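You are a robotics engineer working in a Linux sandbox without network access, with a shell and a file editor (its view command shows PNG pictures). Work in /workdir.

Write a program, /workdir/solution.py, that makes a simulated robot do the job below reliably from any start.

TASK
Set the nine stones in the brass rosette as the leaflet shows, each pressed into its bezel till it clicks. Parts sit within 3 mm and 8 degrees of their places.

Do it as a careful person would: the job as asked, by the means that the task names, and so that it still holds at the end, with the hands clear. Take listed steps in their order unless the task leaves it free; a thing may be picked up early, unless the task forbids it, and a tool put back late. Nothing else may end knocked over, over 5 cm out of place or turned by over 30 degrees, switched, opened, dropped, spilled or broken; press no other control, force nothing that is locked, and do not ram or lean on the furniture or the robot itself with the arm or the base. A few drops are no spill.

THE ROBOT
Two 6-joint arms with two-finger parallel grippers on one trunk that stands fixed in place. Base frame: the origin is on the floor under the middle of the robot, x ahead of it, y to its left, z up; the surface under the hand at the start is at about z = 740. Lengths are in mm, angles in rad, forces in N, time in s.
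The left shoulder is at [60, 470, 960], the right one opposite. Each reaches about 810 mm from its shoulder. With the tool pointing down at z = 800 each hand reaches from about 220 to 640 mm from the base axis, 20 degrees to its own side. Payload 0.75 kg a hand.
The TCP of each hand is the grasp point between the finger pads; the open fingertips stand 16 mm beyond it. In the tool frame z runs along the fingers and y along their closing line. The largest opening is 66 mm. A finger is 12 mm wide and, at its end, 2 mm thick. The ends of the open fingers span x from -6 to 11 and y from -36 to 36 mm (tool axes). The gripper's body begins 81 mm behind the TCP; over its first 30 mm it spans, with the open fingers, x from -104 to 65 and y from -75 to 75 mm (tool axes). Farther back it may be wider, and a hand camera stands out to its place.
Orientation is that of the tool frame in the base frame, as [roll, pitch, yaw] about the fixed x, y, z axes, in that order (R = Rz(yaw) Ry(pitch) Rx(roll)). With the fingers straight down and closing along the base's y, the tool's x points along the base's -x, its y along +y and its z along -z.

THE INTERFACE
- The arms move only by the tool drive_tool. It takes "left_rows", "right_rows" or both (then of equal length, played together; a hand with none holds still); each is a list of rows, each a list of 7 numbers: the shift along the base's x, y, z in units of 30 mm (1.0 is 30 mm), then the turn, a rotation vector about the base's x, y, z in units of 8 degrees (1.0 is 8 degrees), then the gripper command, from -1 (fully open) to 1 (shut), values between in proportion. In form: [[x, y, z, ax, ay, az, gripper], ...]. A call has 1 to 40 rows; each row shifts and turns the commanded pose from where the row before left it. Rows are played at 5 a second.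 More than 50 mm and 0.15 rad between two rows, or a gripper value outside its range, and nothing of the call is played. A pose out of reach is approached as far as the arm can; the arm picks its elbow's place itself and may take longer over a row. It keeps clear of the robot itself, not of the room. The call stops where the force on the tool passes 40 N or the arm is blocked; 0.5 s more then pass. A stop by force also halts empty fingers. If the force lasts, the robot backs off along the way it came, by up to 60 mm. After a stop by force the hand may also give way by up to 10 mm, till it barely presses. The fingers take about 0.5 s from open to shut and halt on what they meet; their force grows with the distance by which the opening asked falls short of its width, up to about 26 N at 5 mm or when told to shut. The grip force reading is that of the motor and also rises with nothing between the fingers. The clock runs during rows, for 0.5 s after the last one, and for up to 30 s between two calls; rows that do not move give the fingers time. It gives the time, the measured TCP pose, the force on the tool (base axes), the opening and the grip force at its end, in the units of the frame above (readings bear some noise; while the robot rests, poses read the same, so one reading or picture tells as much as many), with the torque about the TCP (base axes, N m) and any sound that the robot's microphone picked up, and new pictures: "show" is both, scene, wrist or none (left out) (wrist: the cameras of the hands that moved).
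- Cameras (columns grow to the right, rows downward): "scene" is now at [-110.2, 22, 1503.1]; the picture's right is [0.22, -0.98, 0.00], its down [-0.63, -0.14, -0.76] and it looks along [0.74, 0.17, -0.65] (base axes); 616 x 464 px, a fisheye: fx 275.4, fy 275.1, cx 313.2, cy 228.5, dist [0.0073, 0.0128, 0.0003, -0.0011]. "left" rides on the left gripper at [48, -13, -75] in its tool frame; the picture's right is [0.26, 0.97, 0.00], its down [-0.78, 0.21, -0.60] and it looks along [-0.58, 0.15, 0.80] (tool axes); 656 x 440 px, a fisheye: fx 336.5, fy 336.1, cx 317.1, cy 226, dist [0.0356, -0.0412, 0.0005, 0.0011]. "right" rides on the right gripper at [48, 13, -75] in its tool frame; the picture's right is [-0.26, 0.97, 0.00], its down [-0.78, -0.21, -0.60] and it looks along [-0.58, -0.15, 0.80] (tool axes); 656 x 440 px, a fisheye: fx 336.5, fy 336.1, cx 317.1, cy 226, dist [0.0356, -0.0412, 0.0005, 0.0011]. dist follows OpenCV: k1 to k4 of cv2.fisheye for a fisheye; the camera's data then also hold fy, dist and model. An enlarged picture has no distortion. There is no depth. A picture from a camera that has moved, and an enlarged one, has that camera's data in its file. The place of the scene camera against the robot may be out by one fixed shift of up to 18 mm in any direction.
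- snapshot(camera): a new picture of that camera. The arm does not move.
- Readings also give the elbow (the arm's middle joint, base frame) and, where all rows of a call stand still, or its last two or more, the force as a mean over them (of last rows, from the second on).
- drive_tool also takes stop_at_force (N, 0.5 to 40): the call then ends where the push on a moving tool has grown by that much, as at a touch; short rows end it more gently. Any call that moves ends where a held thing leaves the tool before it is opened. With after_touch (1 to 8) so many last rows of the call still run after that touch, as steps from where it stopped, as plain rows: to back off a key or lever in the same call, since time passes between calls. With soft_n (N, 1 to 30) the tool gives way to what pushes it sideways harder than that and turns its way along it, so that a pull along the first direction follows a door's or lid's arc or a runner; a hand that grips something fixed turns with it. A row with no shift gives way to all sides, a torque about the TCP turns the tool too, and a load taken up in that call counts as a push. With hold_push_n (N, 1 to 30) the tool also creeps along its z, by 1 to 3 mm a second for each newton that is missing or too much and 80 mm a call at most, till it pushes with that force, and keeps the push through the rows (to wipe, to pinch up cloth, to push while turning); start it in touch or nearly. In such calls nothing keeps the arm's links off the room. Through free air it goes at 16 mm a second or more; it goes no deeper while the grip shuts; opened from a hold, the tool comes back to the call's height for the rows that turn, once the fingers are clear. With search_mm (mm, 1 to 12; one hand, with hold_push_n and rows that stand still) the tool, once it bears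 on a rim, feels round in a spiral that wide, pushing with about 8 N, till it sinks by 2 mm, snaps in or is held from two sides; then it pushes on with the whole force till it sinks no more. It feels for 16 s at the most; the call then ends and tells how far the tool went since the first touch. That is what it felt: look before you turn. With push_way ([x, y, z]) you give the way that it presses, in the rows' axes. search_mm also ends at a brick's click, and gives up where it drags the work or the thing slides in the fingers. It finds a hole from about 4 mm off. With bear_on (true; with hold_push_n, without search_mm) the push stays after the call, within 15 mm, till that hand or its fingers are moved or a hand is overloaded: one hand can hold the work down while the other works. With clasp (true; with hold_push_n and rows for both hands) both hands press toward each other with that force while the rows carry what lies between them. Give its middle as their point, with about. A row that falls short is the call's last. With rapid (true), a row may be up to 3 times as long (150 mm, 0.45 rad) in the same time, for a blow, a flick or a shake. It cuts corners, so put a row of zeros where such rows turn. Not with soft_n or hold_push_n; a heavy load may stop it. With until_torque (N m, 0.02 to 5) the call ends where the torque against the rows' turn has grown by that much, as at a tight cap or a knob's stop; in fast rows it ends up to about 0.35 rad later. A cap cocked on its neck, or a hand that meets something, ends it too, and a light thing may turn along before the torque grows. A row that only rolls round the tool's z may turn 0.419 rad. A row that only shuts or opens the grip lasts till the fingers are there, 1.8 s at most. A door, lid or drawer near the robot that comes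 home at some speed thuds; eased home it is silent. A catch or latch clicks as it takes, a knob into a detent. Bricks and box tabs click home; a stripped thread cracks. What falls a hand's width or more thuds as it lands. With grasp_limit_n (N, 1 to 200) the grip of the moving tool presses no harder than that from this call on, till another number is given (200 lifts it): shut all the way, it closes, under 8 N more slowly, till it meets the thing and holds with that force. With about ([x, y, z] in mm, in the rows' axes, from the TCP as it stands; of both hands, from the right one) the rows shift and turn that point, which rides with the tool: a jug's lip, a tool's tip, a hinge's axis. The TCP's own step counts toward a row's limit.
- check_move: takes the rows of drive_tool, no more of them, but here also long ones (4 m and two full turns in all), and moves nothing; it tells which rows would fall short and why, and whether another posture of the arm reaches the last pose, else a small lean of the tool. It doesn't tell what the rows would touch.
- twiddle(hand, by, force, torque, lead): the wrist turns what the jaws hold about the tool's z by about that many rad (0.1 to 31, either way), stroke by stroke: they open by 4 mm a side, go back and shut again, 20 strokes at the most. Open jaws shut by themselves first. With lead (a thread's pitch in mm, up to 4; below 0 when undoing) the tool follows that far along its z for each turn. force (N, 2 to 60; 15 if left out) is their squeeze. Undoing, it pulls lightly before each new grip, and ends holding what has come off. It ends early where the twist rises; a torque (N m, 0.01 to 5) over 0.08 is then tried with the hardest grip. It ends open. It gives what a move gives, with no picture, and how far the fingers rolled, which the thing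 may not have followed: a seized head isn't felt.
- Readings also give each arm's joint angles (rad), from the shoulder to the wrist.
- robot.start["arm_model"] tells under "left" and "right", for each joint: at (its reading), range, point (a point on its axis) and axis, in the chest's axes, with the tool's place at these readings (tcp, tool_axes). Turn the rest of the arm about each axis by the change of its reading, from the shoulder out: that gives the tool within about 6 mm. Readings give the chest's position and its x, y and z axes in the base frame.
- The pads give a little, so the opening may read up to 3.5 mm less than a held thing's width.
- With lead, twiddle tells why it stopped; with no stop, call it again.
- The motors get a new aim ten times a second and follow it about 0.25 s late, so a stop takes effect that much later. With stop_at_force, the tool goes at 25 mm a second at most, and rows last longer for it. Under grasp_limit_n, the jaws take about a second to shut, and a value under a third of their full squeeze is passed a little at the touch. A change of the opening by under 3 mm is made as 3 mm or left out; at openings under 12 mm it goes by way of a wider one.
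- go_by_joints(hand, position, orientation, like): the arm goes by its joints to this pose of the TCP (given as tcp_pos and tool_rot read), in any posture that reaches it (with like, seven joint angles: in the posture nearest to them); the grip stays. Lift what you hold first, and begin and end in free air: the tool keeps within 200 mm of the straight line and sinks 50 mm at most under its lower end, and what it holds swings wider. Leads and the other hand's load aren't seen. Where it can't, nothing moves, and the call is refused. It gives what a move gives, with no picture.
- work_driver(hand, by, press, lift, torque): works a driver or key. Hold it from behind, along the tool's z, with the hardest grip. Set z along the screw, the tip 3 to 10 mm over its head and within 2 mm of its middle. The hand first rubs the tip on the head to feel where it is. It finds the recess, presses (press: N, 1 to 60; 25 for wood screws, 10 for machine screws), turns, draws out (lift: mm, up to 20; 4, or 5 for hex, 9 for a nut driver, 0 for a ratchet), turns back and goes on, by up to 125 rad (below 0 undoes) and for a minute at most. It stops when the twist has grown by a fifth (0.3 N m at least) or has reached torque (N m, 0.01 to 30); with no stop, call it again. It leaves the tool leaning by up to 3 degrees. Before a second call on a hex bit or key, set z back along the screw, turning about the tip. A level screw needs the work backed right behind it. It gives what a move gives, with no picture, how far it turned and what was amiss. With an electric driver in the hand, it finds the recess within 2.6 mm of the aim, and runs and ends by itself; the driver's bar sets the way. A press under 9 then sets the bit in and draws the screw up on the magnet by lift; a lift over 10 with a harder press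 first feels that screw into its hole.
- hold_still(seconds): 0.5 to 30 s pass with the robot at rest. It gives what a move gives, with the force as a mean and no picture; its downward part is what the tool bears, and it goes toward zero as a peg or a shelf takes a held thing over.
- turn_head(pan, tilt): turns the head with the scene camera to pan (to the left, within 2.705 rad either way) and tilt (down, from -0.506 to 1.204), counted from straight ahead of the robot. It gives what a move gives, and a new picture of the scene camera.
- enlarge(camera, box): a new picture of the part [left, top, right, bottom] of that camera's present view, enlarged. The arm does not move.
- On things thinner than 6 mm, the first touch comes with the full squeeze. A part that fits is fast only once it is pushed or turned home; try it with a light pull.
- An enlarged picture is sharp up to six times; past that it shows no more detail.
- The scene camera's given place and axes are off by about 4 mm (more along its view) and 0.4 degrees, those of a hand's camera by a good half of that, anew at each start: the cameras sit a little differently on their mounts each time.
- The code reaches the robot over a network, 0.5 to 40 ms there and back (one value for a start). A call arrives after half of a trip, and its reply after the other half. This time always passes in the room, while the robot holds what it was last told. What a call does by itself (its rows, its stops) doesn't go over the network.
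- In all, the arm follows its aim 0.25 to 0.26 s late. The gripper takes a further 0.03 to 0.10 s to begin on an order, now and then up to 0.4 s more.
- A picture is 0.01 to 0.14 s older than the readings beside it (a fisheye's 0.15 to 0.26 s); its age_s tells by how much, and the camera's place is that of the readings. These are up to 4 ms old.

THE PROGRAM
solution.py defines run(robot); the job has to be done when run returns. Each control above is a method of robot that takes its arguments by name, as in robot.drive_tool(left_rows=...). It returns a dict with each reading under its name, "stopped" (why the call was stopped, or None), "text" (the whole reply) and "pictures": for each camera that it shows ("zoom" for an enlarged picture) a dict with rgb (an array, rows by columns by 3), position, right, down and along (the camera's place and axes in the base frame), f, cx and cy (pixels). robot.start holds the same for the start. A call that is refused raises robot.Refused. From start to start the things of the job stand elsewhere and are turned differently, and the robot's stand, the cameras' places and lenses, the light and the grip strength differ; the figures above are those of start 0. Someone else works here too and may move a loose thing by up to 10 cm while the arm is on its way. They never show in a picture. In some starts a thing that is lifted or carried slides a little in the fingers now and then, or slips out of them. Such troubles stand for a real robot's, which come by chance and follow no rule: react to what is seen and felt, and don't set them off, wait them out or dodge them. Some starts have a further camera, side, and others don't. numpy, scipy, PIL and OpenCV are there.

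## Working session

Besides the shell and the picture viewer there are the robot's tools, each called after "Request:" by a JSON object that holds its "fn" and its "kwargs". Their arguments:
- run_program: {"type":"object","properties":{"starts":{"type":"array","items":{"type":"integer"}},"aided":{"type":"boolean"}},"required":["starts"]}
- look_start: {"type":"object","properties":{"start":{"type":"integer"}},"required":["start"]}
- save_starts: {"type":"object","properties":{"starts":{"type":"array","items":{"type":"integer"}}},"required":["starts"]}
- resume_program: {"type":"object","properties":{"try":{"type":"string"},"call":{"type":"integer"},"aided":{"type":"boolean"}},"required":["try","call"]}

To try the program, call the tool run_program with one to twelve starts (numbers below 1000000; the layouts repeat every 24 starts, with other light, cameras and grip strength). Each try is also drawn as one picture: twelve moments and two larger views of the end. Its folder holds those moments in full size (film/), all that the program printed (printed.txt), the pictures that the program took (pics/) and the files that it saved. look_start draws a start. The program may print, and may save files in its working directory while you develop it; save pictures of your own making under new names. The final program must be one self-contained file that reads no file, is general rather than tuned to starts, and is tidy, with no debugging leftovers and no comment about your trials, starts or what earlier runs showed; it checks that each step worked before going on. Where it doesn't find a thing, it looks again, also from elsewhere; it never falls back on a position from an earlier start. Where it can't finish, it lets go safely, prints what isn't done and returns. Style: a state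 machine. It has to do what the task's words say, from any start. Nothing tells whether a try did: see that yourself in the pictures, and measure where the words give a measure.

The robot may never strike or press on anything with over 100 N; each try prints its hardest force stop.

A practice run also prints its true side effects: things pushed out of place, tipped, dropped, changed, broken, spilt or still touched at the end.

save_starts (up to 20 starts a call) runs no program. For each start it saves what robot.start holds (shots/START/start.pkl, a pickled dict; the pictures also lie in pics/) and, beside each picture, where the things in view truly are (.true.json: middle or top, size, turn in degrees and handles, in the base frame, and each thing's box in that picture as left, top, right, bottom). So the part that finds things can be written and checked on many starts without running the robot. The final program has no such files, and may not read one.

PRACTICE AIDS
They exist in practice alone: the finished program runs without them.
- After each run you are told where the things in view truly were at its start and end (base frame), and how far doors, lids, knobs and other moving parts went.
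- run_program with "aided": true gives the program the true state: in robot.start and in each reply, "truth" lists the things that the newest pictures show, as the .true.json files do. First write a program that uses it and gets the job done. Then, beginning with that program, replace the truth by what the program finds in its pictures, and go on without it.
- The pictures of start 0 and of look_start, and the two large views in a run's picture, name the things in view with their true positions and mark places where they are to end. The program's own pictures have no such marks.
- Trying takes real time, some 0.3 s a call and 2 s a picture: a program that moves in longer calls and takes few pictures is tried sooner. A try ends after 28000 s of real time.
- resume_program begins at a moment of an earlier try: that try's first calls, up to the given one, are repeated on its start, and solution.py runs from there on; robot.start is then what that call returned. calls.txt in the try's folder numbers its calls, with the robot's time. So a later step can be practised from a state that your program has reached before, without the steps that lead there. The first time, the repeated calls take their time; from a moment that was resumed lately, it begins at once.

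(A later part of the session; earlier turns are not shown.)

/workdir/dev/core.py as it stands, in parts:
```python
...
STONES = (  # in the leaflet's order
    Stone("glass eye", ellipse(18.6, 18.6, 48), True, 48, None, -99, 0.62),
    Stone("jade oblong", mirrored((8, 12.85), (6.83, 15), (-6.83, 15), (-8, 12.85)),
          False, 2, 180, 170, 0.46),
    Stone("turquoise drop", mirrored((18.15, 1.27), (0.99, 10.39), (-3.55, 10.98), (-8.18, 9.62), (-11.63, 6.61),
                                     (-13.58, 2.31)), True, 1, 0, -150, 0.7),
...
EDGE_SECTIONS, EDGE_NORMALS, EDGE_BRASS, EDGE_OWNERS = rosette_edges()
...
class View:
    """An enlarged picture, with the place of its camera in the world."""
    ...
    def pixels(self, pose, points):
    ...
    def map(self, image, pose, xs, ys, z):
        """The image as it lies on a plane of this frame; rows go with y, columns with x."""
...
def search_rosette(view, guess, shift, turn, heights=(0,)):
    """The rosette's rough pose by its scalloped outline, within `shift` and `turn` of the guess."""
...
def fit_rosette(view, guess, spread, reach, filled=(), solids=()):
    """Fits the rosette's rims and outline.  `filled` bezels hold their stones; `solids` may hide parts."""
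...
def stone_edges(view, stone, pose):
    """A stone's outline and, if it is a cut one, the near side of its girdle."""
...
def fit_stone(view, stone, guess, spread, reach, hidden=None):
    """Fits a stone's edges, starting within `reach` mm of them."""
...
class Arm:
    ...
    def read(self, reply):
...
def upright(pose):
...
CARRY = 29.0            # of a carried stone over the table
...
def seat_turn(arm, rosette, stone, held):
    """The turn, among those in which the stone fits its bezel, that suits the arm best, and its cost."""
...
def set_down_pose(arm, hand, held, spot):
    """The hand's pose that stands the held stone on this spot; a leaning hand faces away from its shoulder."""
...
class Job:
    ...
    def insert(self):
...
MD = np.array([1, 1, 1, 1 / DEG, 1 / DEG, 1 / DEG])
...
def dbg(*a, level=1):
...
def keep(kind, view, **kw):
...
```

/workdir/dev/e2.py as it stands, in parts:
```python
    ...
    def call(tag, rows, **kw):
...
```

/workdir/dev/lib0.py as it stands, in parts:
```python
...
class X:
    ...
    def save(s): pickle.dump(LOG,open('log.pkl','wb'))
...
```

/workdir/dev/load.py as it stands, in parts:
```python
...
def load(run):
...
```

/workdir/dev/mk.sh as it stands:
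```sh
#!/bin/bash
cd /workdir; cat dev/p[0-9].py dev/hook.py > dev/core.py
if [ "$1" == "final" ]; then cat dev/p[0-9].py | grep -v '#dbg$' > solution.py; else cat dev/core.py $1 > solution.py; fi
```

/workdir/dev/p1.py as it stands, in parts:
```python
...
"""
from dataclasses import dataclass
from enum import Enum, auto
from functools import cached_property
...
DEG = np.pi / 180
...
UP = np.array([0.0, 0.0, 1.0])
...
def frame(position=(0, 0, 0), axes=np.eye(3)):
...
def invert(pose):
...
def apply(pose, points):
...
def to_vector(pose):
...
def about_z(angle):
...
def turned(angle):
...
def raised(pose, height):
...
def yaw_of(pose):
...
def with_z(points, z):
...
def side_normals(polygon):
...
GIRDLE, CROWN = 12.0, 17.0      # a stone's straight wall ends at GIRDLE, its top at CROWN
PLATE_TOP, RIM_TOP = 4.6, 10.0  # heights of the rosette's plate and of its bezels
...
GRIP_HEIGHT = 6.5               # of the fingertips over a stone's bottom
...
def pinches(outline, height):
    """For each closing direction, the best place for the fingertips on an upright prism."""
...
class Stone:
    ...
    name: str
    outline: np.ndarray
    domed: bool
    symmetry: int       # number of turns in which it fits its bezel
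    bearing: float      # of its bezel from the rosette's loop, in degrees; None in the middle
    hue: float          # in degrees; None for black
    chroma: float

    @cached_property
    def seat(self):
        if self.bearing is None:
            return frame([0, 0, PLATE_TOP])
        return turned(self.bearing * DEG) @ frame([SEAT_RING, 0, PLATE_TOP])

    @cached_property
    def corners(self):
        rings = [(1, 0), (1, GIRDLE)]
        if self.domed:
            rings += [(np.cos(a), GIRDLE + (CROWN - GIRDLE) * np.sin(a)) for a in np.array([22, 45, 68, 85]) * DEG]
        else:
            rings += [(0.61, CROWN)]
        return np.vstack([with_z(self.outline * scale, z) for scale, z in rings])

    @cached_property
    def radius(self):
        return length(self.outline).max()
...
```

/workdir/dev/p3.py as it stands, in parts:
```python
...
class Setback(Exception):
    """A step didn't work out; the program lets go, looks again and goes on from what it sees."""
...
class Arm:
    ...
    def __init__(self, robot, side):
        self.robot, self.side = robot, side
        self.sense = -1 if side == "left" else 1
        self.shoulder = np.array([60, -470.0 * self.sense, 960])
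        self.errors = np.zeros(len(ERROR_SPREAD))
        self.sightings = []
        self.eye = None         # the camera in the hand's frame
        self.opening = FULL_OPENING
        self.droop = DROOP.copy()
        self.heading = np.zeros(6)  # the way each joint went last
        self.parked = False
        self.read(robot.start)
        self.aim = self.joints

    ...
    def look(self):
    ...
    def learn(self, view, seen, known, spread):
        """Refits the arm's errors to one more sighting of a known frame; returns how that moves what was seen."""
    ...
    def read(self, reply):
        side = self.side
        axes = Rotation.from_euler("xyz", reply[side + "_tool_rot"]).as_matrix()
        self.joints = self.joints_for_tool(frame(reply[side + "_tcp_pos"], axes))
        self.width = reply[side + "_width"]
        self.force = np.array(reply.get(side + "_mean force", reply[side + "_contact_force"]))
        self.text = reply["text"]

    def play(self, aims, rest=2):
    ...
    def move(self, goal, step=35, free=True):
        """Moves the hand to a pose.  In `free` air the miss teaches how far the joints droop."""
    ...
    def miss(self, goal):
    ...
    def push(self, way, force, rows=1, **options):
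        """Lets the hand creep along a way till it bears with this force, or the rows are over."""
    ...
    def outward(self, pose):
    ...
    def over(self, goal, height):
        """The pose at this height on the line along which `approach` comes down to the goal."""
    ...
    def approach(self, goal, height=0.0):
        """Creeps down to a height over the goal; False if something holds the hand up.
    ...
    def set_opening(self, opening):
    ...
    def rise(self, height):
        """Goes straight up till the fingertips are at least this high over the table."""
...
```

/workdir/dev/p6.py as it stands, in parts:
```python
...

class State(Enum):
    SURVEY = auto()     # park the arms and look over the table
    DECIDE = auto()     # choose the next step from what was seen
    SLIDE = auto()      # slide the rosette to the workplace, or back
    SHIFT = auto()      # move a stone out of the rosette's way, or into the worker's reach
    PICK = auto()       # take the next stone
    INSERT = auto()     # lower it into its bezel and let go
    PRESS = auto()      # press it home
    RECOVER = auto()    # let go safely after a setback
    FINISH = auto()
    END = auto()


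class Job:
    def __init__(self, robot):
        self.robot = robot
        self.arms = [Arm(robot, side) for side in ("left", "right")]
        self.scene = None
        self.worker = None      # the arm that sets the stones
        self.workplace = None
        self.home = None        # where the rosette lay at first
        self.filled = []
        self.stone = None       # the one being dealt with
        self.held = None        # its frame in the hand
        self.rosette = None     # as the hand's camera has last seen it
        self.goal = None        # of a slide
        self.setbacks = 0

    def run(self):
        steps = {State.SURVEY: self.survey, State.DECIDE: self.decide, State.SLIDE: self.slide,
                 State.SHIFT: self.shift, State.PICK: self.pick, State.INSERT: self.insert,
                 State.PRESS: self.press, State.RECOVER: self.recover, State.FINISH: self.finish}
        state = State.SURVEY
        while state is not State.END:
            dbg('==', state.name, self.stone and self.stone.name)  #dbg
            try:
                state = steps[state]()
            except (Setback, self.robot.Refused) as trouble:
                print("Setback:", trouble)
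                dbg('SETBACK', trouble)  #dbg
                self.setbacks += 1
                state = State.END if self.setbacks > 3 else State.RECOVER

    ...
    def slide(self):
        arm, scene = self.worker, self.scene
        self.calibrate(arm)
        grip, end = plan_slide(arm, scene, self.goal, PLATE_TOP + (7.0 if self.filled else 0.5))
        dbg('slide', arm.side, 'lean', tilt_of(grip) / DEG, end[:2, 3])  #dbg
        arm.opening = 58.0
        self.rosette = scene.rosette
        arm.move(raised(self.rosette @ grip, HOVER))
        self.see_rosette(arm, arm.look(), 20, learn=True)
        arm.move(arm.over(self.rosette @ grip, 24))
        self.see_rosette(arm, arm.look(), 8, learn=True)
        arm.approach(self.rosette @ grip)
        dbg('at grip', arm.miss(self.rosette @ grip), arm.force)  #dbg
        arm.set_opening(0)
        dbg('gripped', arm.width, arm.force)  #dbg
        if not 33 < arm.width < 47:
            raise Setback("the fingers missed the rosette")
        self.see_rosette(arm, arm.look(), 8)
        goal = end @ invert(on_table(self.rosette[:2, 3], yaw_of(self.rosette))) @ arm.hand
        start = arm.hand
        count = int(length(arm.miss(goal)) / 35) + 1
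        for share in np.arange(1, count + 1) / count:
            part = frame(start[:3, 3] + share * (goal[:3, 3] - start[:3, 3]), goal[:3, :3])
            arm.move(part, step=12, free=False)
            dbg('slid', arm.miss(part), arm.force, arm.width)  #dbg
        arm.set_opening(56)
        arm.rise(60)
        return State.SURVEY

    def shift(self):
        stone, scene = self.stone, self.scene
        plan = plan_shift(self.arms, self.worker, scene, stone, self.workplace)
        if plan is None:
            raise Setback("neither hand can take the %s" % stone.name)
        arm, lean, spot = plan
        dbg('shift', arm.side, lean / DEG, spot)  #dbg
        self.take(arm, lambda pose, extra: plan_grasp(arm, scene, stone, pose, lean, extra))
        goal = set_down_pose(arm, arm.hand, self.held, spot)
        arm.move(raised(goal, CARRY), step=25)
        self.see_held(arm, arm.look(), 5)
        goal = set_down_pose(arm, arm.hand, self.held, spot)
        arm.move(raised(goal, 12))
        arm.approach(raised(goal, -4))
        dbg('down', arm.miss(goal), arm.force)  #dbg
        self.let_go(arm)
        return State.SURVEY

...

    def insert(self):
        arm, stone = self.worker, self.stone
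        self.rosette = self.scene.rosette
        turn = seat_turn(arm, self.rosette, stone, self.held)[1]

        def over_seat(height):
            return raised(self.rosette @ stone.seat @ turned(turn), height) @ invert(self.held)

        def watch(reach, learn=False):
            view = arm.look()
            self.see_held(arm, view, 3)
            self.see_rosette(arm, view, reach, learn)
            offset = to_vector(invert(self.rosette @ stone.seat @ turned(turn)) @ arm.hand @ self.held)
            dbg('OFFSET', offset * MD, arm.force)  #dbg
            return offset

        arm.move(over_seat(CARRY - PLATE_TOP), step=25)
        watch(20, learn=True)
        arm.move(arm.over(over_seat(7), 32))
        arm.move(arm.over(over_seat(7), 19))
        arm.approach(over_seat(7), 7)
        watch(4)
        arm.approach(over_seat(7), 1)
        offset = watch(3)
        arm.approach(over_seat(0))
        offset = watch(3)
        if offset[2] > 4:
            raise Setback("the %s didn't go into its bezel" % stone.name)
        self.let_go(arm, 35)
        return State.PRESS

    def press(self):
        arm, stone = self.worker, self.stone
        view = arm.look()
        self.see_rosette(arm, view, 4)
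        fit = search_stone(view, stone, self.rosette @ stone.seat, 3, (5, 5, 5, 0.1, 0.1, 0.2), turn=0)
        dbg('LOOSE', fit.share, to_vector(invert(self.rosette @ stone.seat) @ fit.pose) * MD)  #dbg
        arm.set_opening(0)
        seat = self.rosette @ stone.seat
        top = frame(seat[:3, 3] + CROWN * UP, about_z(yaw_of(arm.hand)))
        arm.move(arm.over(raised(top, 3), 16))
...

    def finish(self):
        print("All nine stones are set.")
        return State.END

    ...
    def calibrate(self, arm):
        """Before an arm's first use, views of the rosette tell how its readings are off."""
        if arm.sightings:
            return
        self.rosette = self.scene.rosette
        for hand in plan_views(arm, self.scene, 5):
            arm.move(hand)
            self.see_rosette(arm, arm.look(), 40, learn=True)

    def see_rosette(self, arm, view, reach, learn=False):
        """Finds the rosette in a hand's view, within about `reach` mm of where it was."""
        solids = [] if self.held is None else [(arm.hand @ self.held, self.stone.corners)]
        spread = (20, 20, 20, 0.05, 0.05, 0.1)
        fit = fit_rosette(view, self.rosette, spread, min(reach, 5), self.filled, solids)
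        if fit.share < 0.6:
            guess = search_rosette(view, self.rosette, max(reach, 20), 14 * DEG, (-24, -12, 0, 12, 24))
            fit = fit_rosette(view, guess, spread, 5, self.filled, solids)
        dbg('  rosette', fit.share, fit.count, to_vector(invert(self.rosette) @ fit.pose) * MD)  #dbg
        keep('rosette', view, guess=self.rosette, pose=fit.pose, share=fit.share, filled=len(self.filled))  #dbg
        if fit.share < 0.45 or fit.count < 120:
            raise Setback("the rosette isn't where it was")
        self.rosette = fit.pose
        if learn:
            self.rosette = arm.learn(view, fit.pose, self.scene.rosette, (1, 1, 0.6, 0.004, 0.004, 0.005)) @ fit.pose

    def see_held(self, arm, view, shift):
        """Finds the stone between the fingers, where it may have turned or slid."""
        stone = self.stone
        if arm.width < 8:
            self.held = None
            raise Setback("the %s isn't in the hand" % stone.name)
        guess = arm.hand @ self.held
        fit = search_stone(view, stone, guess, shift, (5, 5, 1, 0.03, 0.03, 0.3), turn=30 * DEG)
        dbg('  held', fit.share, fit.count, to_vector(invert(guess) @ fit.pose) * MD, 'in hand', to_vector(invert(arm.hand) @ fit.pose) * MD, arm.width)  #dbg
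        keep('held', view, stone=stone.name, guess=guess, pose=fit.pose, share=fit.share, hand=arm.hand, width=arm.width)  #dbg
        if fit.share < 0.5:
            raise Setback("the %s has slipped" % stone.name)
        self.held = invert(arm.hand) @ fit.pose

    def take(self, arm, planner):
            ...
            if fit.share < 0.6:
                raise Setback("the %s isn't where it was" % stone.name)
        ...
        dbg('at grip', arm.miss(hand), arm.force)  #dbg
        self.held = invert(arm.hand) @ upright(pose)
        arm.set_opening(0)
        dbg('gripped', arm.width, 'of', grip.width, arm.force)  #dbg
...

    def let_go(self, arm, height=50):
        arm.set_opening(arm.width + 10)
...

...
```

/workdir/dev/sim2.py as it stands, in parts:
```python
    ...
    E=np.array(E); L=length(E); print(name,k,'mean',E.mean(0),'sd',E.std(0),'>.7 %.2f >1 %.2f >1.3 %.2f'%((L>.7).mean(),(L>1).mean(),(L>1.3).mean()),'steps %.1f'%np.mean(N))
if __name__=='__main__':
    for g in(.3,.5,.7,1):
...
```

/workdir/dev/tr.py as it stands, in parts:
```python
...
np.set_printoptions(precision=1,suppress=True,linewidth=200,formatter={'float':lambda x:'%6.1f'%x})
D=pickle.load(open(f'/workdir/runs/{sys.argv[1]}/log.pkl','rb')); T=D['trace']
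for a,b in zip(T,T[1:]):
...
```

```bash
cd /workdir; awk '/== INSERT/{f=1} f' runs/013_start0/dbg.txt | grep -v "learn" | head -75 | cut -c1-170
```

```text
153 == INSERT glass eye
155   held 0.93 241 [ 0.06 -0.04 -0.06 -0.29 -0.71  2.56] in hand [ 0.46  0.01 -6.47 -0.31  0.31 27.34] 35.80
155   rosette 0.72 423 [ 0.3   0.09 -1.36  0.01 -0.05  0.13]
155 OFFSET [ 0.69  0.75 26.95 -0.22 -1.1   2.62] [-1.91  1.9   0.36]
158    creep 17.0 way [-1.39  0.88 -3.5 ] off [ 4.6  -0.22] F [0.1 0.2 1.3]
159    creep 12.7 way [-1.88  0.2  -3.5 ] off [ 2.54 -0.25] F [-0.1 -0.9  1.3]
160    creep 9.8 way [-0.81  0.22 -3.5 ] off [0.85 0.18] F [ 0.8 -0.5  1.2]
161    creep 6.0 way [ 0.   -0.16 -2.78] off [0.52 0.52] F [-0.6  1.   0.8]
162   held 0.94 244 [-0.09  0.04  0.11  0.21  0.28 -0.86] in hand [ 0.37  0.01 -6.36 -0.17  0.62 26.48] 35.80
162   rosette 0.65 365 [-0.01 -0.11 -0.42 -0.01  0.06 -0.05]
162 OFFSET [ 0.56  0.37 13.5   0.25  0.36 -1.1 ] [-0.6  1.   0.8]
163    creep 5.0 way [ 0.   -0.53 -2.17] off [0.43 0.53] F [ 0.3 -0.8  1.1]
164    creep 2.1 way [-0.   -0.48 -1.66] off [-0.05  0.85] F [0.  0.8 1. ]
165    creep 0.3 way [-0.   -0.76 -1.08] off [0.01 0.67] F [-1.6 -1.   2.1]
166   held 0.95 247 [ 0.01  0.02  0.01  0.02 -0.18 -0.84] in hand [ 0.36  0.03 -6.35 -0.11  0.45 25.64] 35.80
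166   rosette 0.63 332 [-0.01 -0.07 -0.02 -0.04 -0.05  0.  ]
166 OFFSET [ 0.28  0.71  7.31  0.34  0.25 -1.7 ] [-1.6 -1.   2.1]
167    creep 6.5 way [ 0.   -0.68 -2.44] off [0.32 0.29] F [-1.   0.9  3.8]
168    creep 4.4 way [ 0.   -0.26 -2.17] off [-0.23 -0.18] F [-0.8  0.6  1.6]
169    creep 4.4 way [-0.    0.16 -1.5 ] off [-0.13 -0.21] F [-2.3  1.2  4.2]
170    creep 4.3 way [-0.    0.19 -1.5 ] off [-0.05 -0.13] F [-1.9  2.2  5.7]
171    creep 4.3 way [ 0.    0.12 -1.5 ] off [-0.05 -0.13] F [-1.9  3.   5.9]
172   held 0.93 242 [ 0.01 -0.02  0.06 -0.39 -0.2   0.55] in hand [ 0.38  0.02 -6.29 -0.45  0.16 26.19] 35.80
172   rosette 0.63 305 [ 0.38 -0.06  0.46 -0.13  0.06 -0.03]
172 OFFSET [-0.5  -0.15  3.89  0.06 -0.07 -1.07] [-1.9  3.   5.9]
174 == PRESS glass eye
175   rosette 0.69 490 [0.2  0.1  0.03 0.22 0.04 0.11]
175 LOOSE 0.90 [-0.5   0.3   4.28 -0.88 -1.88 -2.29]
178    creep 12.7 way [-0.6   0.26 -3.5 ] off [ 3.93 -0.51] F [-0.8  1.6  1.4]
179    creep 10.5 way [-1.93  0.46 -3.5 ] off [ 4.45 -0.1 ] F [ 0.7 -1.1  1.1]
180    creep 6.8 way [-1.92  0.09 -3.49] off [ 2.83 -0.27] F [ 0.8 -1.1  1.4]
181    creep 4.3 way [-1.26  0.25 -2.28] off [0.93 0.08] F [ 0.5 -0.6  1. ]
182    creep 3.2 way [-0.51 -0.07 -1.5 ] off [0.4  0.09] F [ 0.4 -0.6  1.6]
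183    creep 1.3 way [-0.24 -0.08 -1.5 ] off [0.16 0.23] F [ 0.2 -0.4  2.4]
184    creep 0.1 way [-0.15 -0.2  -1.33] off [0.16 0.12] F [ 0.6 -1.6  1.8]
185    creep 5.6 way [-0.   -0.1  -2.04] off [0.47 0.15] F [-1.   0.7  5. ]
186    creep 5.6 way [ 0.   -0.14 -1.87] off [0.47 0.15] F [-0.7  1.   5.8]
187    creep 5.3 way [ 0.   -0.14 -1.87] off [0.55 0.37] F [-2.1  1.8  7. ]
188 press 8 [-0.7   0.1  -2.12] [-2.18  1.82 12.14]
189 press 12 [-0.7   0.1  -2.22] [-2.05  1.45 13.25]
190 press 16 [-0.83  0.09 -2.21] [-2.75  2.26 17.42]
191 TEXT ['heard: snap']
191 press 20 [-0.43  0.03 -1.16] [-3.19  2.61 20.52]
192 press 25 [-0.56  0.11 -1.16] [-5.4   4.74 28.2 ]
193 press 30 [-0.59  0.2  -1.24] [-6.33  5.71 34.63]
197   rosette 0.70 489 [-0.12  0.   -0.13 -0.1  -0.   -0.03]
197 SEATED 0.97 [ -1.68  -0.3    5.89 -11.95  -8.22  -4.44]
197 == SURVEY glass eye
200 == DECIDE glass eye
200 == PICK jade oblong
200 take left risk 0.03 width 16.00 q [ 0.52  0.94  1.07 -0.1   1.14 -0.47]
202   stone 0.00 0 [0. 0. 0. 0. 0. 0.]
202 SETBACK the jade oblong isn't where it was
202 == RECOVER jade oblong
204 == SURVEY jade oblong
207 scene jade oblong 0.99 [545.53 287.94 739.99  -0.12   0.46  24.04]
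207 == DECIDE jade oblong
207 == PICK jade oblong
207 take left risk 0.03 width 16.00 q [ 0.41  0.84  1.26 -0.1   1.04 -0.78]
209   stone 0.96 212 [-0.73  1.41  0.75  0.09  0.15 -0.24]
211   stone 0.96 212 [-0.16  0.02 -0.04  0.24  0.02  0.05]
212    creep 19.1 way [-1.81 -0.02 -3.5 ] off [4.39 0.2 ] F [ 1.2 -0.3  0.9]
213    creep 15.8 way [-1.32 -0.18 -3.5 ] off [3.11 0.23] F [ 0.4 -0.6  1.2]
214    creep 12.1 way [-0.78 -0.21 -3.5 ] off [ 1.91 -1.15] F [0.8 0.2 1. ]
215    creep 7.8 way [-0.36  1.04 -3.5 ] off [ 1.09 -1.15] F [ 0.  -0.2  2.7]
216    creep 5.0 way [-0.22  1.03 -2.61] off [ 0.86 -1.06] F [ 0.6 -0.9  0.6]
217    creep 3.3 way [-0.35  0.95 -1.68] off [ 0.1  -0.98] F [ 0.1 -0.5  1.8]
218    creep 1.7 way [ 0.    0.88 -1.5 ] off [0.14 0.35] F [-0.1 -0.9  2.4]
219    creep -0.7 way [-0.12 -0.32 -1.5 ] off [-0.22  0.44] F [ 0.  -0.9  1.2]
219 at grip [ 0.05 -0.49  0.67] [ 0.  -0.9  1.2]
220 gripped 15.00 of 16.00 [-1.79  0.81  2.09]
222   held 0.97 212 [ 0.39  0.07  0.21  0.19 -0.72  0.07] in hand [ 0.39  0.22 -5.62  0.63 -0.27 89.72] 15.00
222 == INSERT jade oblong
224   held 0.96 209 [ 0.08 -0.01 -0.12  0.04 -0.26  0.09] in hand [ 0.41  0.3  -5.74  0.86 -0.44 89.82] 15.00
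224   rosette 0.61 176 [-0.05 -1.04 -1.52 -0.5  -0.1  -0.01]
```

```bash
cd /workdir; awk '/== INSERT jade/{f=1} f' runs/013_start0/dbg.txt | grep -E "OFFSET|press|TEXT|LOOSE|SEATED|==|rosette|held|cpu|at grip|down" | cut -c1-150; grep -E "at grip|down|slid" runs/013_start0/dbg.txt | head -14 | cut -c1-120
```

```text
222 == INSERT jade oblong
224   held 0.96 209 [ 0.08 -0.01 -0.12  0.04 -0.26  0.09] in hand [ 0.41  0.3  -5.74  0.86 -0.44 89.82] 15.00
224   rosette 0.61 176 [-0.05 -1.04 -1.52 -0.5  -0.1  -0.01]
224 OFFSET [ 2.06  0.41 28.2   0.16 -0.52 -0.07] [ 1.69 -2.25 -2.58]
231   held 0.81 180 [-0.21  0.17  0.26  0.28  0.81  0.23] in hand [ 0.24  0.08 -5.48  0.45  0.41 90.05] 15.00
231   rosette 0.57 148 [-0.96 -0.17  2.11  0.4  -2.14 -0.26]
231 OFFSET [ 1.65 -0.51 14.94 -0.37  2.63  0.55] [0.5 0.6 1.8]
235   held 0.81 179 [-0.04 -0.04 -0.02 -0.12  0.04 -0.12] in hand [ 0.28  0.04 -5.5   0.33  0.35 89.93] 15.00
235   rosette 0.62 151 [ 0.3   0.21 -1.33  0.09  2.49  0.48]
235 OFFSET [-0.62  1.25  6.31 -0.4   0.38  0.24] [0.3 0.2 1.6]
241   held 0.82 183 [ 0.04 -0.14 -0.2  -0.26  0.05 -0.13] in hand [ 0.42  0.08 -5.7   0.08  0.19 89.8 ] 15.00
241   rosette 0.63 137 [ 0.11  0.18 -0.03 -0.12  0.02 -0.01]
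241 OFFSET [-0.12 -0.04  2.7  -0.74  0.17  0.29] [-0.3  0.7  6.1]
243 == PRESS jade oblong
244   rosette 0.63 223 [ 0.42 -0.35  0.48  0.07  0.08 -0.14]
244 LOOSE 0.94 [-0.42 -2.12  5.64 -4.35  5.54  0.02]
258 press 8 [-0.4  -0.27 -0.58] [-1.08  1.67 12.  ]
259 press 12 [-0.51 -0.17 -0.58] [-1.23  1.8  12.99]
260 TEXT ['heard: snap']
260 press 16 [-0.33 -0.39  0.13] [-1.49  2.02 17.12]
261 press 20 [-0.37 -0.34  0.06] [-3.17  3.5  21.82]
262 press 25 [-0.41 -0.25  0.07] [-4.79  5.48 28.83]
263 press 30 [-0.55 -0.2   0.1 ] [-6.38  7.2  35.96]
267   rosette 0.69 270 [-0.06  0.06 -0.67 -0.09 -0.21 -0.07]
267 SEATED 0.93 [ 0.25 -1.6   3.97 -2.93  1.32 -0.09]
267 == SURVEY jade oblong
270 == DECIDE jade oblong
270 == SHIFT turquoise drop
272   rosette 0.94 766 [-7.84 -1.12 -0.08  0.85  1.28  1.23]
274   rosette 0.93 810 [ 0.35 -0.68 -1.24 -0.41  0.13 -0.32]
276   rosette 0.94 829 [ 1.57  0.58  0.62  0.09 -0.53 -0.21]
278   rosette 0.91 785 [-0.07 -0.37 -0.09  0.03  0.18  0.11]
280   rosette 0.96 842 [-0.12 -0.16  0.51 -0.09  0.04 -0.08]
293 at grip [-0.25  0.12  0.46] [0.9 1.  1.6]
296   held 0.91 172 [ 0.53 -0.55 -0.96  1.64  1.89  0.41] in hand [ 0.52  0.44 -7.    1.18  2.2  14.97] 20.50
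298   held 0.89 168 [ 0.19 -0.17 -0.45 -0.23 -0.76  0.15] in hand [ 0.73  0.34 -7.46  1.05  1.42 15.12] 20.50
308 down [-1.33 -2.64  1.6 ] [2.7 1.7 8.3]
310 == SURVEY turquoise drop
314 == DECIDE turquoise drop
314 == PICK turquoise drop
326 at grip [-0.05  0.33 -0.26] [ 0.2 -0.9  1.5]
329   held 0.98 182 [ 0.06  0.09 -0.72  0.09  0.75  0.21] in hand [ 0.22  1.   -7.48  0.26  0.98 14.57] 20.50
329 == INSERT turquoise drop
331   held 0.95 177 [-0.03 -0.05 -0.07 -0.44 -0.11 -0.24] in hand [ 0.2   0.95 -7.55 -0.16  0.81 14.33] 20.50
331   rosette 0.81 241 [ 0.69  1.21 -1.04  0.3  -0.19 -0.21]
331 OFFSET [-0.02 -1.39 27.49 -1.04  0.02  0.36] [-4.8   4.26  0.5 ]
338   held 0.92 172 [-0.    0.06  0.23  0.35 -1.38  0.67] in hand [ 0.19  1.01 -7.32  0.36 -0.51 15.  ] 20.50
338   rosette 0.72 202 [ 0.11 -0.06 -0.42 -0.11 -0.17  0.03]
338 OFFSET [ 1.07 -0.57 13.99  0.36 -1.59  0.64] [-0.4 -0.7  2.1]
341   held 0.95 176 [ 0.02 -0.1  -0.06 -0.58 -0.1  -0.11] in hand [ 0.23  0.92 -7.38 -0.2  -0.69 14.89] 20.20
341   rosette 0.71 188 [ 0.07  0.02 -0.01  0.    0.01  0.01]
341 OFFSET [-0.28  0.45  7.97  0.01 -1.36  0.54] [-1.3  1.1  0.4]
348   held 0.95 178 [-0.18  0.11  0.54  0.6  -2.05 -0.13] in hand [ 0.02  0.98 -6.84  0.66 -2.64 14.76] 20.20
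348   rosette 0.72 163 [ 0.11 -0.3   0.01 -0.13  0.07  0.02]
348 OFFSET [-0.02 -0.16  3.32  0.7  -3.76  0.42] [-1.8  1.2  8.6]
350 == PRESS turquoise drop
351   rosette 0.74 241 [-0.13  0.26  0.69  0.35  0.31  0.05]
351 LOOSE 0.88 [-1.9   1.24  6.12  6.04  1.87  1.21]
363 press 8 [-0.19  0.77 -1.48] [-0.77  0.87 11.38]
364 press 12 [-0.09  0.77 -1.48] [-1.48  1.2  13.31]
365 TEXT ['heard: snap']
365 press 16 [ 0.07  0.54 -0.56] [-1.18  1.27 16.55]
366 press 20 [-0.02  0.54 -0.65] [-2.47  1.91 20.43]
367 press 25 [-0.07  0.59 -0.61] [-4.37  3.12 26.59]
368 press 30 [-0.16  0.68 -0.7 ] [-5.19  4.13 32.68]
372   rosette 0.77 259 [-0.56  0.17  0.15  0.08  0.11  0.09]
372 SEATED 0.86 [-1.26 -0.06  3.86 -1.04 -1.39  0.05]
372 cpu 18.24
36 at grip [ 0.43 -0.01  0.48] [ 1.2 -0.1  1.3]
50 down [-2.93  1.03 -0.29] [ 2.6 -2.2  7.6]
68 at grip [ 0.31 -0.15 -0.26] [-0.3 -0.4  1. ]
80 down [ 0.27 -1.25 -1.14] [-0.8  1.6  8.1]
86 slide left lean 14.00 [420. 135.]
127 at grip [ 0.54 -0.54 -0.73] [-1.8  3.8  3.3]
130 slid [-3.48  1.08  0.22] [ 7.71 -7.73 -2.55] 43.20
131 slid [-2.23  0.01  0.57] [ 6.34 -6.16 -4.1 ] 43.20
132 slid [-2.85  0.96  0.79] [ 6.02 -5.73 -4.84] 43.20
133 slid [-2.88 -0.6   1.  ] [ 5.43 -5.07 -5.74] 43.20
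150 at grip [ 0.57 -0.8   0.2 ] [ 0.5 -0.1  1.8]
219 at grip [ 0.05 -0.49  0.67] [ 0.  -0.9  1.2]
293 at grip [-0.25  0.12  0.46] [0.9 1.  1.6]
308 down [-1.33 -2.64  1.6 ] [2.7 1.7 8.3]
```

View /workdir/runs/013_start0/film.png

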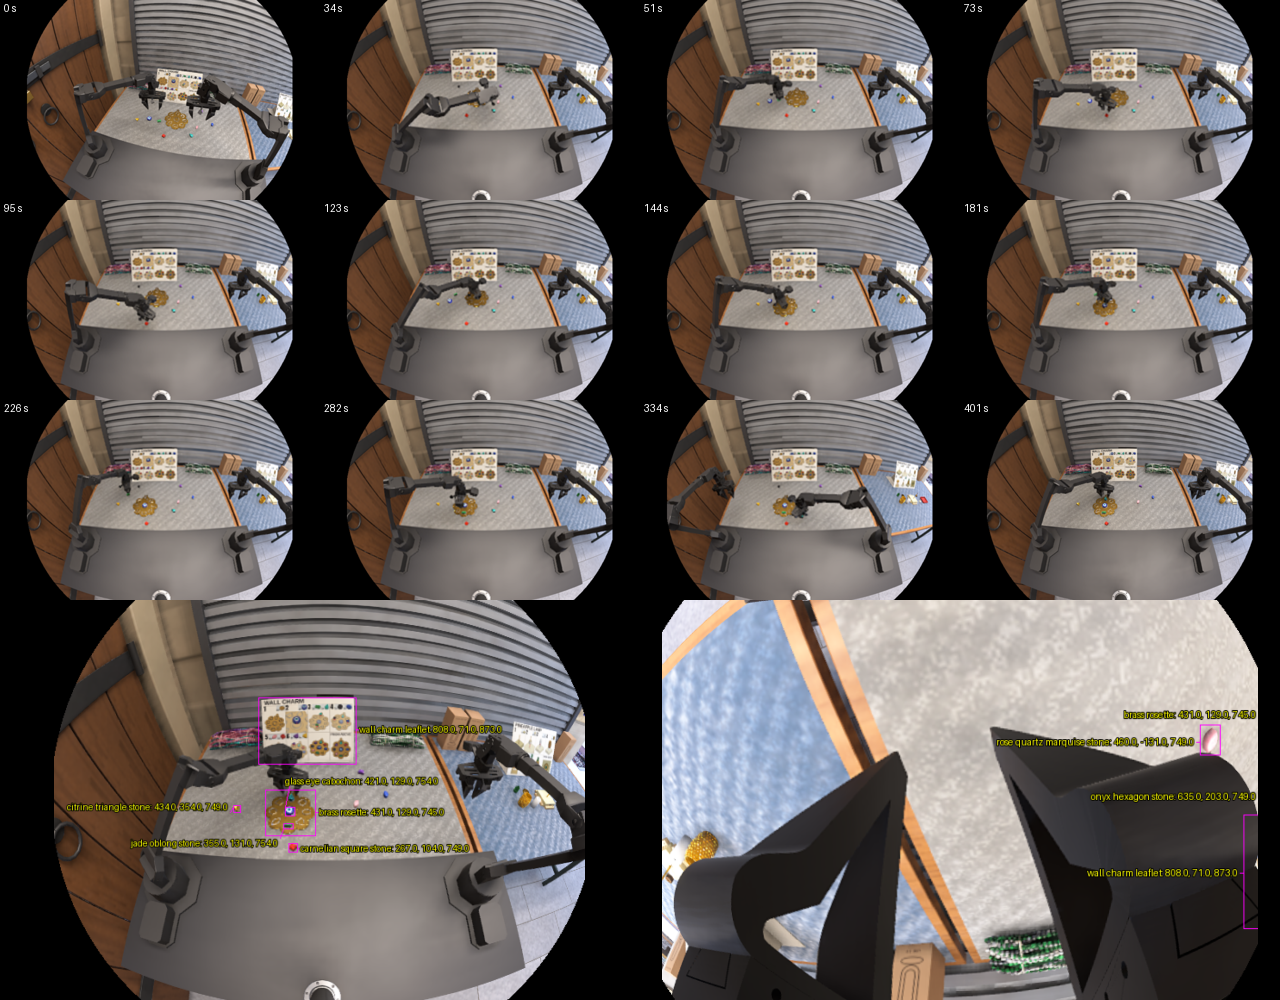

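```bash
cd /workdir; cat > dev/show.py <<'EOF'
"""show.py RUN call... : draws the fits kept at these calls"""
import sys, json, glob; sys.path.insert(0,'dev')
from core import *
from PIL import Image
BY={s.name:s for s in STONES}
def rundir(r): return r if r.startswith('runs/') else glob.glob('runs/%s*'%r)[0]
def picture(d,call):
    f=glob.glob('%s/pics/%03d_zoom.png'%(d,call))[0]; p=json.load(open(f[:-4]+'.json')); p['rgb']=np.array(Image.open(f).convert('RGB')); return p
def keeps(d): return pickle.load(open(d+'/log.pkl','rb'))['keep']
def dots(im,px,c):
    for x,y in px: cv2.circle(im,(int(x*16),int(y*16)),12,c,-1,cv2.LINE_AA,4)
def draw(im,v,k,pose=None,c=None):
    pose=k['pose'] if pose is None else pose
    if k['kind']=='rosette': dots(im,v.pixels(pose,EDGE_SECTIONS[:,1]),c or (255,0,255))
    else: dots(im,v.pixels(pose,stone_edges(v,BY[k['stone']],pose)[0]),c or (255,0,0))
def sheet(ims,nc,name='pics/show.png',w=1500):
    h,ww=ims[0].shape[:2]; ims=[cv2.resize(i,(ww,h)) for i in ims]
    while len(ims)%nc: ims.append(ims[0]*0)
    g=np.vstack([np.hstack(ims[i:i+nc]) for i in range(0,len(ims),nc)]); s=min(1,w/g.shape[1]); Image.fromarray(cv2.resize(g,None,fx=s,fy=s,interpolation=cv2.INTER_AREA)).save(name)
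if __name__=='__main__':
    d=rundir(sys.argv[1]); K=keeps(d); ims=[]
    for c in map(int,sys.argv[2:]):
        p=picture(d,c); im=p['rgb'].copy()
        for k in K:
            if k['call']==c: draw(im,View(p,k['camera']),k)
        cv2.putText(im,str(c),(5,25),0,.8,(255,255,255),2); ims.append(im)
    sheet(ims,min(len(ims),3) if len(ims)!=4 else 2)
EOF
python dev/show.py 013 224 231 235 241 341 348
```

```text
Traceback (most recent call last):
  File "/workdir/dev/show.py", line 23, in <module>
    p=picture(d,c); im=p['rgb'].copy()
  File "/workdir/dev/show.py", line 8, in picture
    f=glob.glob('%s/pics/%03d_zoom.png'%(d,call))[0]; p=json.load(open(f[:-4]+'.json')); p['rgb']=np.array(Image.open(f).convert('RGB')); return p
      ~~~~~~~~~~~~~~~~~~~~~~~~~~~~~~~~~~~~~~~~~~~^^^
IndexError: list index out of range
```

View /workdir/pics/show.png

```text
The path /workdir/pics/show.png does not exist. Please provide a valid path.
```

```bash
cd /workdir; ls runs/013_start0/pics | grep png | tr '\n' ' '; grep -n enlarge runs/013_start0/calls.txt | head -3 | cut -c1-100; python -c "
import pickle; L=pickle.load(open('runs/013_start0/log.pkl','rb'))['log']; print([i for i,l in enumerate(L) if l[0]=='enlarge'])"
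```

```text
000_left.png 000_right.png 000_scene.png 003_scene.png 004_zoom.png 005_zoom.png 006_zoom.png 007_zoom.png 008_zoom.png 009_zoom.png 010_zoom.png 011_zoom.png 012_zoom.png 013_zoom.png 014_zoom.png 017_zoom.png 019_zoom.png 022_zoom.png 024_zoom.png 027_zoom.png 030_zoom.png 032_zoom.png 045_zoom.png 047_zoom.png 064_zoom.png 065_zoom.png 068_zoom.png 070_zoom.png 083_zoom.png 085_zoom.png 099_zoom.png 100_zoom.png 103_zoom.png 105_zoom.png 148_zoom.png 159_zoom.png 160_zoom.png 163_zoom.png 165_zoom.png 176_zoom.png 178_zoom.png 186_zoom.png 190_zoom.png 196_zoom.png 200_zoom.png 224_zoom.png 227_zoom.png 230_zoom.png 234_zoom.png 235_zoom.png 237_zoom.png 240_zoom.png 251_zoom.png 254_zoom.png 261_zoom.png 265_zoom.png 271_zoom.png 275_zoom.png 299_zoom.png 303_zoom.png 305_zoom.png 307_zoom.png 310_zoom.png 312_zoom.png 314_zoom.png 316_zoom.png 318_zoom.png 331_zoom.png 333_zoom.png 349_zoom.png 350_zoom.png 352_zoom.png 354_zoom.png 366_zoom.png 368_zoom.png 375_zoom.png 378_zoom.png 386_zoom.png 389_zoom.png 411_zoom.png 4:4 4.7 s enlarge
5:5 4.8 s enlarge
6:6 5.3 s enlarge
[4, 5, 6, 7, 8, 9, 10, 11, 12, 13, 14, 16, 18, 20, 22, 24, 26, 28, 39, 41, 55, 56, 58, 60, 71, 73, 85, 86, 88, 90, 129, 138, 139, 141, 143, 153, 155, 162, 166, 172, 175, 197, 200, 202, 206, 207, 209, 211, 222, 224, 231, 235, 241, 244, 267, 270, 272, 274, 276, 278, 280, 282, 284, 296, 298, 313, 314, 316, 318, 329, 331, 338, 341, 348, 351, 372]
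```

```bash
cd /workdir; python - <<'EOF'
s=open('dev/show.py').read()
s=s.replace("""    f=glob.glob('%s/pics/%03d_zoom.png'%(d,call))[0];""","""    calls=[i for i,l in enumerate(logof(d)['log']) if l[0]=='enlarge']; k=max(i for i,c in enumerate(calls) if c<=call)
    f=sorted(glob.glob(d+'/pics/*_zoom.png'),key=lambda n:int(n.split('/')[-1].split('_')[0]))[k];""")
s=s.replace("def keeps(d): return pickle.load(open(d+'/log.pkl','rb'))['keep']","def keeps(d): return logof(d)['keep']")
s=s.replace("def picture(","import functools\n@functools.cache\ndef logof(d): return pickle.load(open(d+'/log.pkl','rb'))\ndef picture(")
open('dev/show.py','w').write(s)
EOF
python dev/show.py 013 224 231 235 241 341 348
```

```text
(no output)
```

View /workdir/pics/show.png

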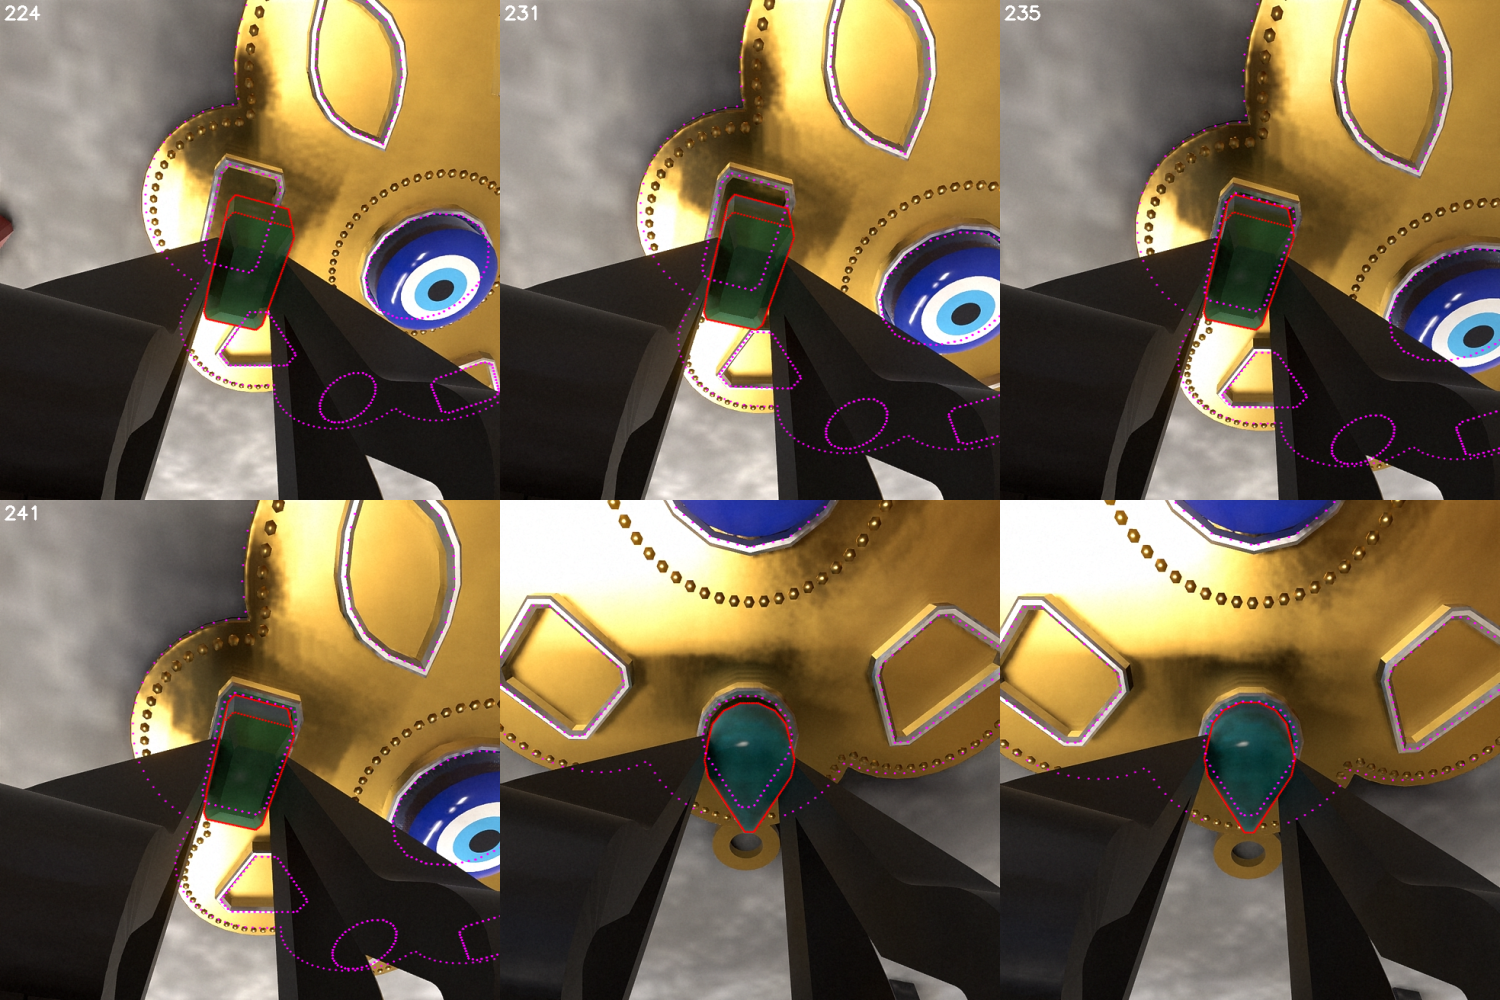

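```bash
cd /workdir; python - <<'EOF'
import pickle
L=pickle.load(open('runs/013_start0/log.pkl','rb'))['log']
print(list(L[191][2].keys())); print(L[191][2]['text'][-200:])
EOF
python - <<'EOF'
s=open('/workdir/dev/p3.py').read()
s=s.replace('''        self.text = reply["text"]
''','''        self.clicked |= re.search(r"heard:.*(snap|click)", reply["text"]) is not None
''')
s=s.replace("        self.parked = False\n        self.read(robot.start)","        self.parked = False\n        self.clicked = False\n        self.read(robot.start)")
open('/workdir/dev/p3.py','w').write(s)
s=open('/workdir/dev/p1.py').read()
s=s.replace('"""\nfrom dataclasses','"""\nimport re\nfrom dataclasses')
s=s.replace('''    @cached_property
    def grips(self):
        return pinches(self.outline, GRIP_HEIGHT)
''','''    @cached_property
    def grips(self):
        return pinches(self.outline, GRIP_HEIGHT)

    def overhang(self, offset):
        """How far the bottom's edge stands out over its seated outline, at this offset from the seat."""
        moves = apply(offset, with_z(self.outline, 0))[:, :2] - self.outline
        normals = side_normals(self.outline)
        return max(np.sum(moves * normals, 1).max(), np.sum(moves * np.roll(normals, 1, 0), 1).max())
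''')
open('/workdir/dev/p1.py','w').write(s)

s=open('/workdir/dev/p6.py').read()
a=s.index("    def insert("); b=s.index("    def finish(")
s=s[:a]+'''    def insert(self):
        arm, stone = self.worker, self.stone
        self.rosette = self.scene.rosette
        seat = stone.seat @ turned(seat_turn(arm, self.rosette, stone, self.held)[1])

        def over_seat(height):
            return raised(self.rosette @ seat, height) @ invert(self.held)

        def watch(sight):
            view = arm.look()
            self.see_held(arm, view, 3)
            self.see_rosette(arm, view, sight)
            offset = invert(self.rosette @ seat) @ arm.hand @ self.held
            dbg('OFFSET', to_vector(offset) * MD, 'overhang', stone.overhang(offset), arm.force)  #dbg
            return offset

        arm.move(over_seat(CARRY - PLATE_TOP), step=25)
        watch(NEAR)
        for _ in range(6):
            arm.move(arm.over(over_seat(OVER_RIM), 32))
            arm.move(arm.over(over_seat(OVER_RIM), 19))
            arm.approach(over_seat(OVER_RIM), 7)
            watch(CLOSE)
            arm.approach(over_seat(OVER_RIM), 1)
            if stone.overhang(watch(CLOSE)) > 1.2:
                continue
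            arm.clicked = False
            arm.approach(over_seat(0))
            offset = watch(CLOSE)
            if arm.clicked or offset[2, 3] < 4.7 and stone.overhang(offset) < 1.2:
                self.let_go(arm, 35)
                return State.PRESS
        raise Setback("the %s doesn't go into its bezel" % stone.name)

    def press(self):
        arm, stone = self.worker, self.stone
        view = arm.look()
        self.see_rosette(arm, view, CLOSE)
        seat = self.rosette @ stone.seat
        fit = fit_stone(view, stone, raised(seat, 3), (2, 2, 0.15, 0.004, 0.004, 0.05), 2)
        dbg('LOOSE', fit.share, to_vector(invert(seat) @ fit.pose) * MD)  #dbg
        keep('loose', view, stone=stone.name, guess=raised(seat, 3), pose=fit.pose, share=fit.share)  #dbg
        top = frame(seat[:3, 3] + CROWN * UP, about_z(yaw_of(arm.hand)))
        arm.set_opening(0)
        arm.move(arm.over(raised(top, 3), 16))
        arm.approach(raised(top, 3))
        arm.approach(raised(top, -3))
        for force in (12, 17, 22, 26, 30):
            heard = arm.clicked
            arm.push(-UP - 0.4 * arm.outward(top), force, 6)
            dbg('press', force, arm.miss(top), arm.force, arm.clicked)  #dbg
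            if heard:
                break
        arm.move(raised(top, 40))
        if not arm.clicked:
            raise Setback("the %s hasn't clicked" % stone.name)
        self.filled.append(stone)
        self.setbacks = 0
        return State.SURVEY

    def recover(self):
        for arm in self.arms:
            if self.held is not None and not arm.parked and arm.width > 8:
                arm.rise(CARRY + 15)
                self.put_down(arm, self.taken_at)
            elif not arm.parked:
                self.let_go(arm)
        return State.SURVEY

'''+s[b:]
s=s.replace('''        goal = set_down_pose(arm, arm.hand, self.held, spot)
        arm.move(raised(goal, CARRY), step=25)
        self.see_held(arm, arm.look(), 5)
        goal = set_down_pose(arm, arm.hand, self.held, spot)
        arm.move(raised(goal, 12))
        arm.approach(raised(goal, -4))
        dbg('down', arm.miss(goal), arm.force)  #dbg
        self.let_go(arm)
''','''        arm.move(raised(set_down_pose(arm, arm.hand, self.held, spot), CARRY), step=25)
        self.see_held(arm, arm.look(), 5)
        self.put_down(arm, set_down_pose(arm, arm.hand, self.held, spot))
''')
s=s.replace('''    def let_go(self''','''    def put_down(self, arm, hand):
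        arm.move(raised(hand, CARRY), step=25)
        arm.move(raised(hand, 10))
        arm.approach(raised(hand, -5))
        dbg('down', arm.miss(hand), arm.force)  #dbg
        self.let_go(arm)

    def let_go(self''')
s=s.replace("        self.held = invert(arm.hand) @ upright(pose)\n","        self.held, self.taken_at = invert(arm.hand) @ upright(pose), arm.hand\n")
s=s.replace("        self.rosette = None     # as","        self.taken_at = None    # the hand's pose as it took it\n        self.rosette = None     # as")
a=s.index("    def see_rosette("); b=s.index("    def see_held(")
s=s[:a]+'''    def see_rosette(self, arm, view, sight):
        """Finds the rosette in a hand's view.  Unless that is a close one, the arm learns from it."""
        solids = [] if self.held is None else [(arm.hand @ self.held, self.stone.corners)]
        fit = fit_rosette(view, self.rosette, sight, 3 if sight is CLOSE else 5, self.filled, solids)
        if fit.share < 0.6 and sight is not CLOSE:
            guess = search_rosette(view, self.rosette, *((40, 14 * DEG, (-24, -12, 0, 12, 24)) if sight is FAR else (16, 4 * DEG)))
            fit = max(fit, fit_rosette(view, guess, sight, 5, self.filled, solids), key=lambda fit: fit.share)
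        dbg('  rosette', fit.share, fit.count, to_vector(invert(self.rosette) @ fit.pose) * MD)  #dbg
        keep('rosette', view, guess=self.rosette, pose=fit.pose, share=fit.share, filled=len(self.filled), solids=solids, sight=sight)  #dbg
        if fit.share < 0.4 or fit.count < 70:
            raise Setback("the rosette isn't where it was")
        self.rosette = fit.pose
        if sight is not CLOSE:
            tilt = 0.004 if sight is FAR else 0.05
            self.rosette = arm.learn(view, fit.pose, self.scene.rosette, (1, 1, 0.6, tilt, tilt, 0.005)) @ fit.pose

'''+s[b:]
s=s.replace("arm.look(), 40, learn=True)","arm.look(), FAR)").replace("arm.look(), 20, learn=True)","arm.look(), FAR)").replace("arm.look(), 8, learn=True)","arm.look(), NEAR)").replace("self.see_rosette(arm, arm.look(), 8)","self.see_rosette(arm, arm.look(), CLOSE)")
s=s.replace('''class State(Enum):''','''# How far the rosette may be from where a hand's camera expects it, along and about its axes.
FAR = (20, 20, 20, 0.05, 0.05, 0.1)
NEAR = (5, 5, 2, 0.002, 0.002, 0.01)
CLOSE = (1, 1, 0.3, 0.0015, 0.0015, 0.003)
OVER_RIM = RIM_TOP - PLATE_TOP + 1.6    # of a stone over its seat, where it has to be lined up


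class State(Enum):''')
s=s.replace("self.setbacks > 3","self.setbacks > 4")
open('/workdir/dev/p6.py','w').write(s)
EOF
dev/mk.sh
```

```text
['stopped', 'text', 'clock', 'left_tcp_pos', 'left_tool_rot', 'left_contact_force', 'left_mean force', 'left_moment', 'left_width', 'left_grip_force', 'left_joint angles', 'left_elbow', 'right_tcp_pos', 'right_tool_rot', 'right_contact_force', 'right_mean force', 'right_moment', 'right_width', 'right_grip_force', 'right_joint angles', 'right_elbow', "left joints allow a turn about the tool's z of", 'chest position', 'chest axes', 'head pan, tilt', 'heard', 'pictures']
s allow a turn about the tool's z of: [2.967, -2.967]
chest position: [-0.4, 0.2, 960.1]
chest axes: [[1.0, 0.0, 0.0004], [0.0, 1.0, 0.0], [-0.0004, 0.0, 1.0]]
head pan, tilt: [0.0, 0.869]
heard: snap
```

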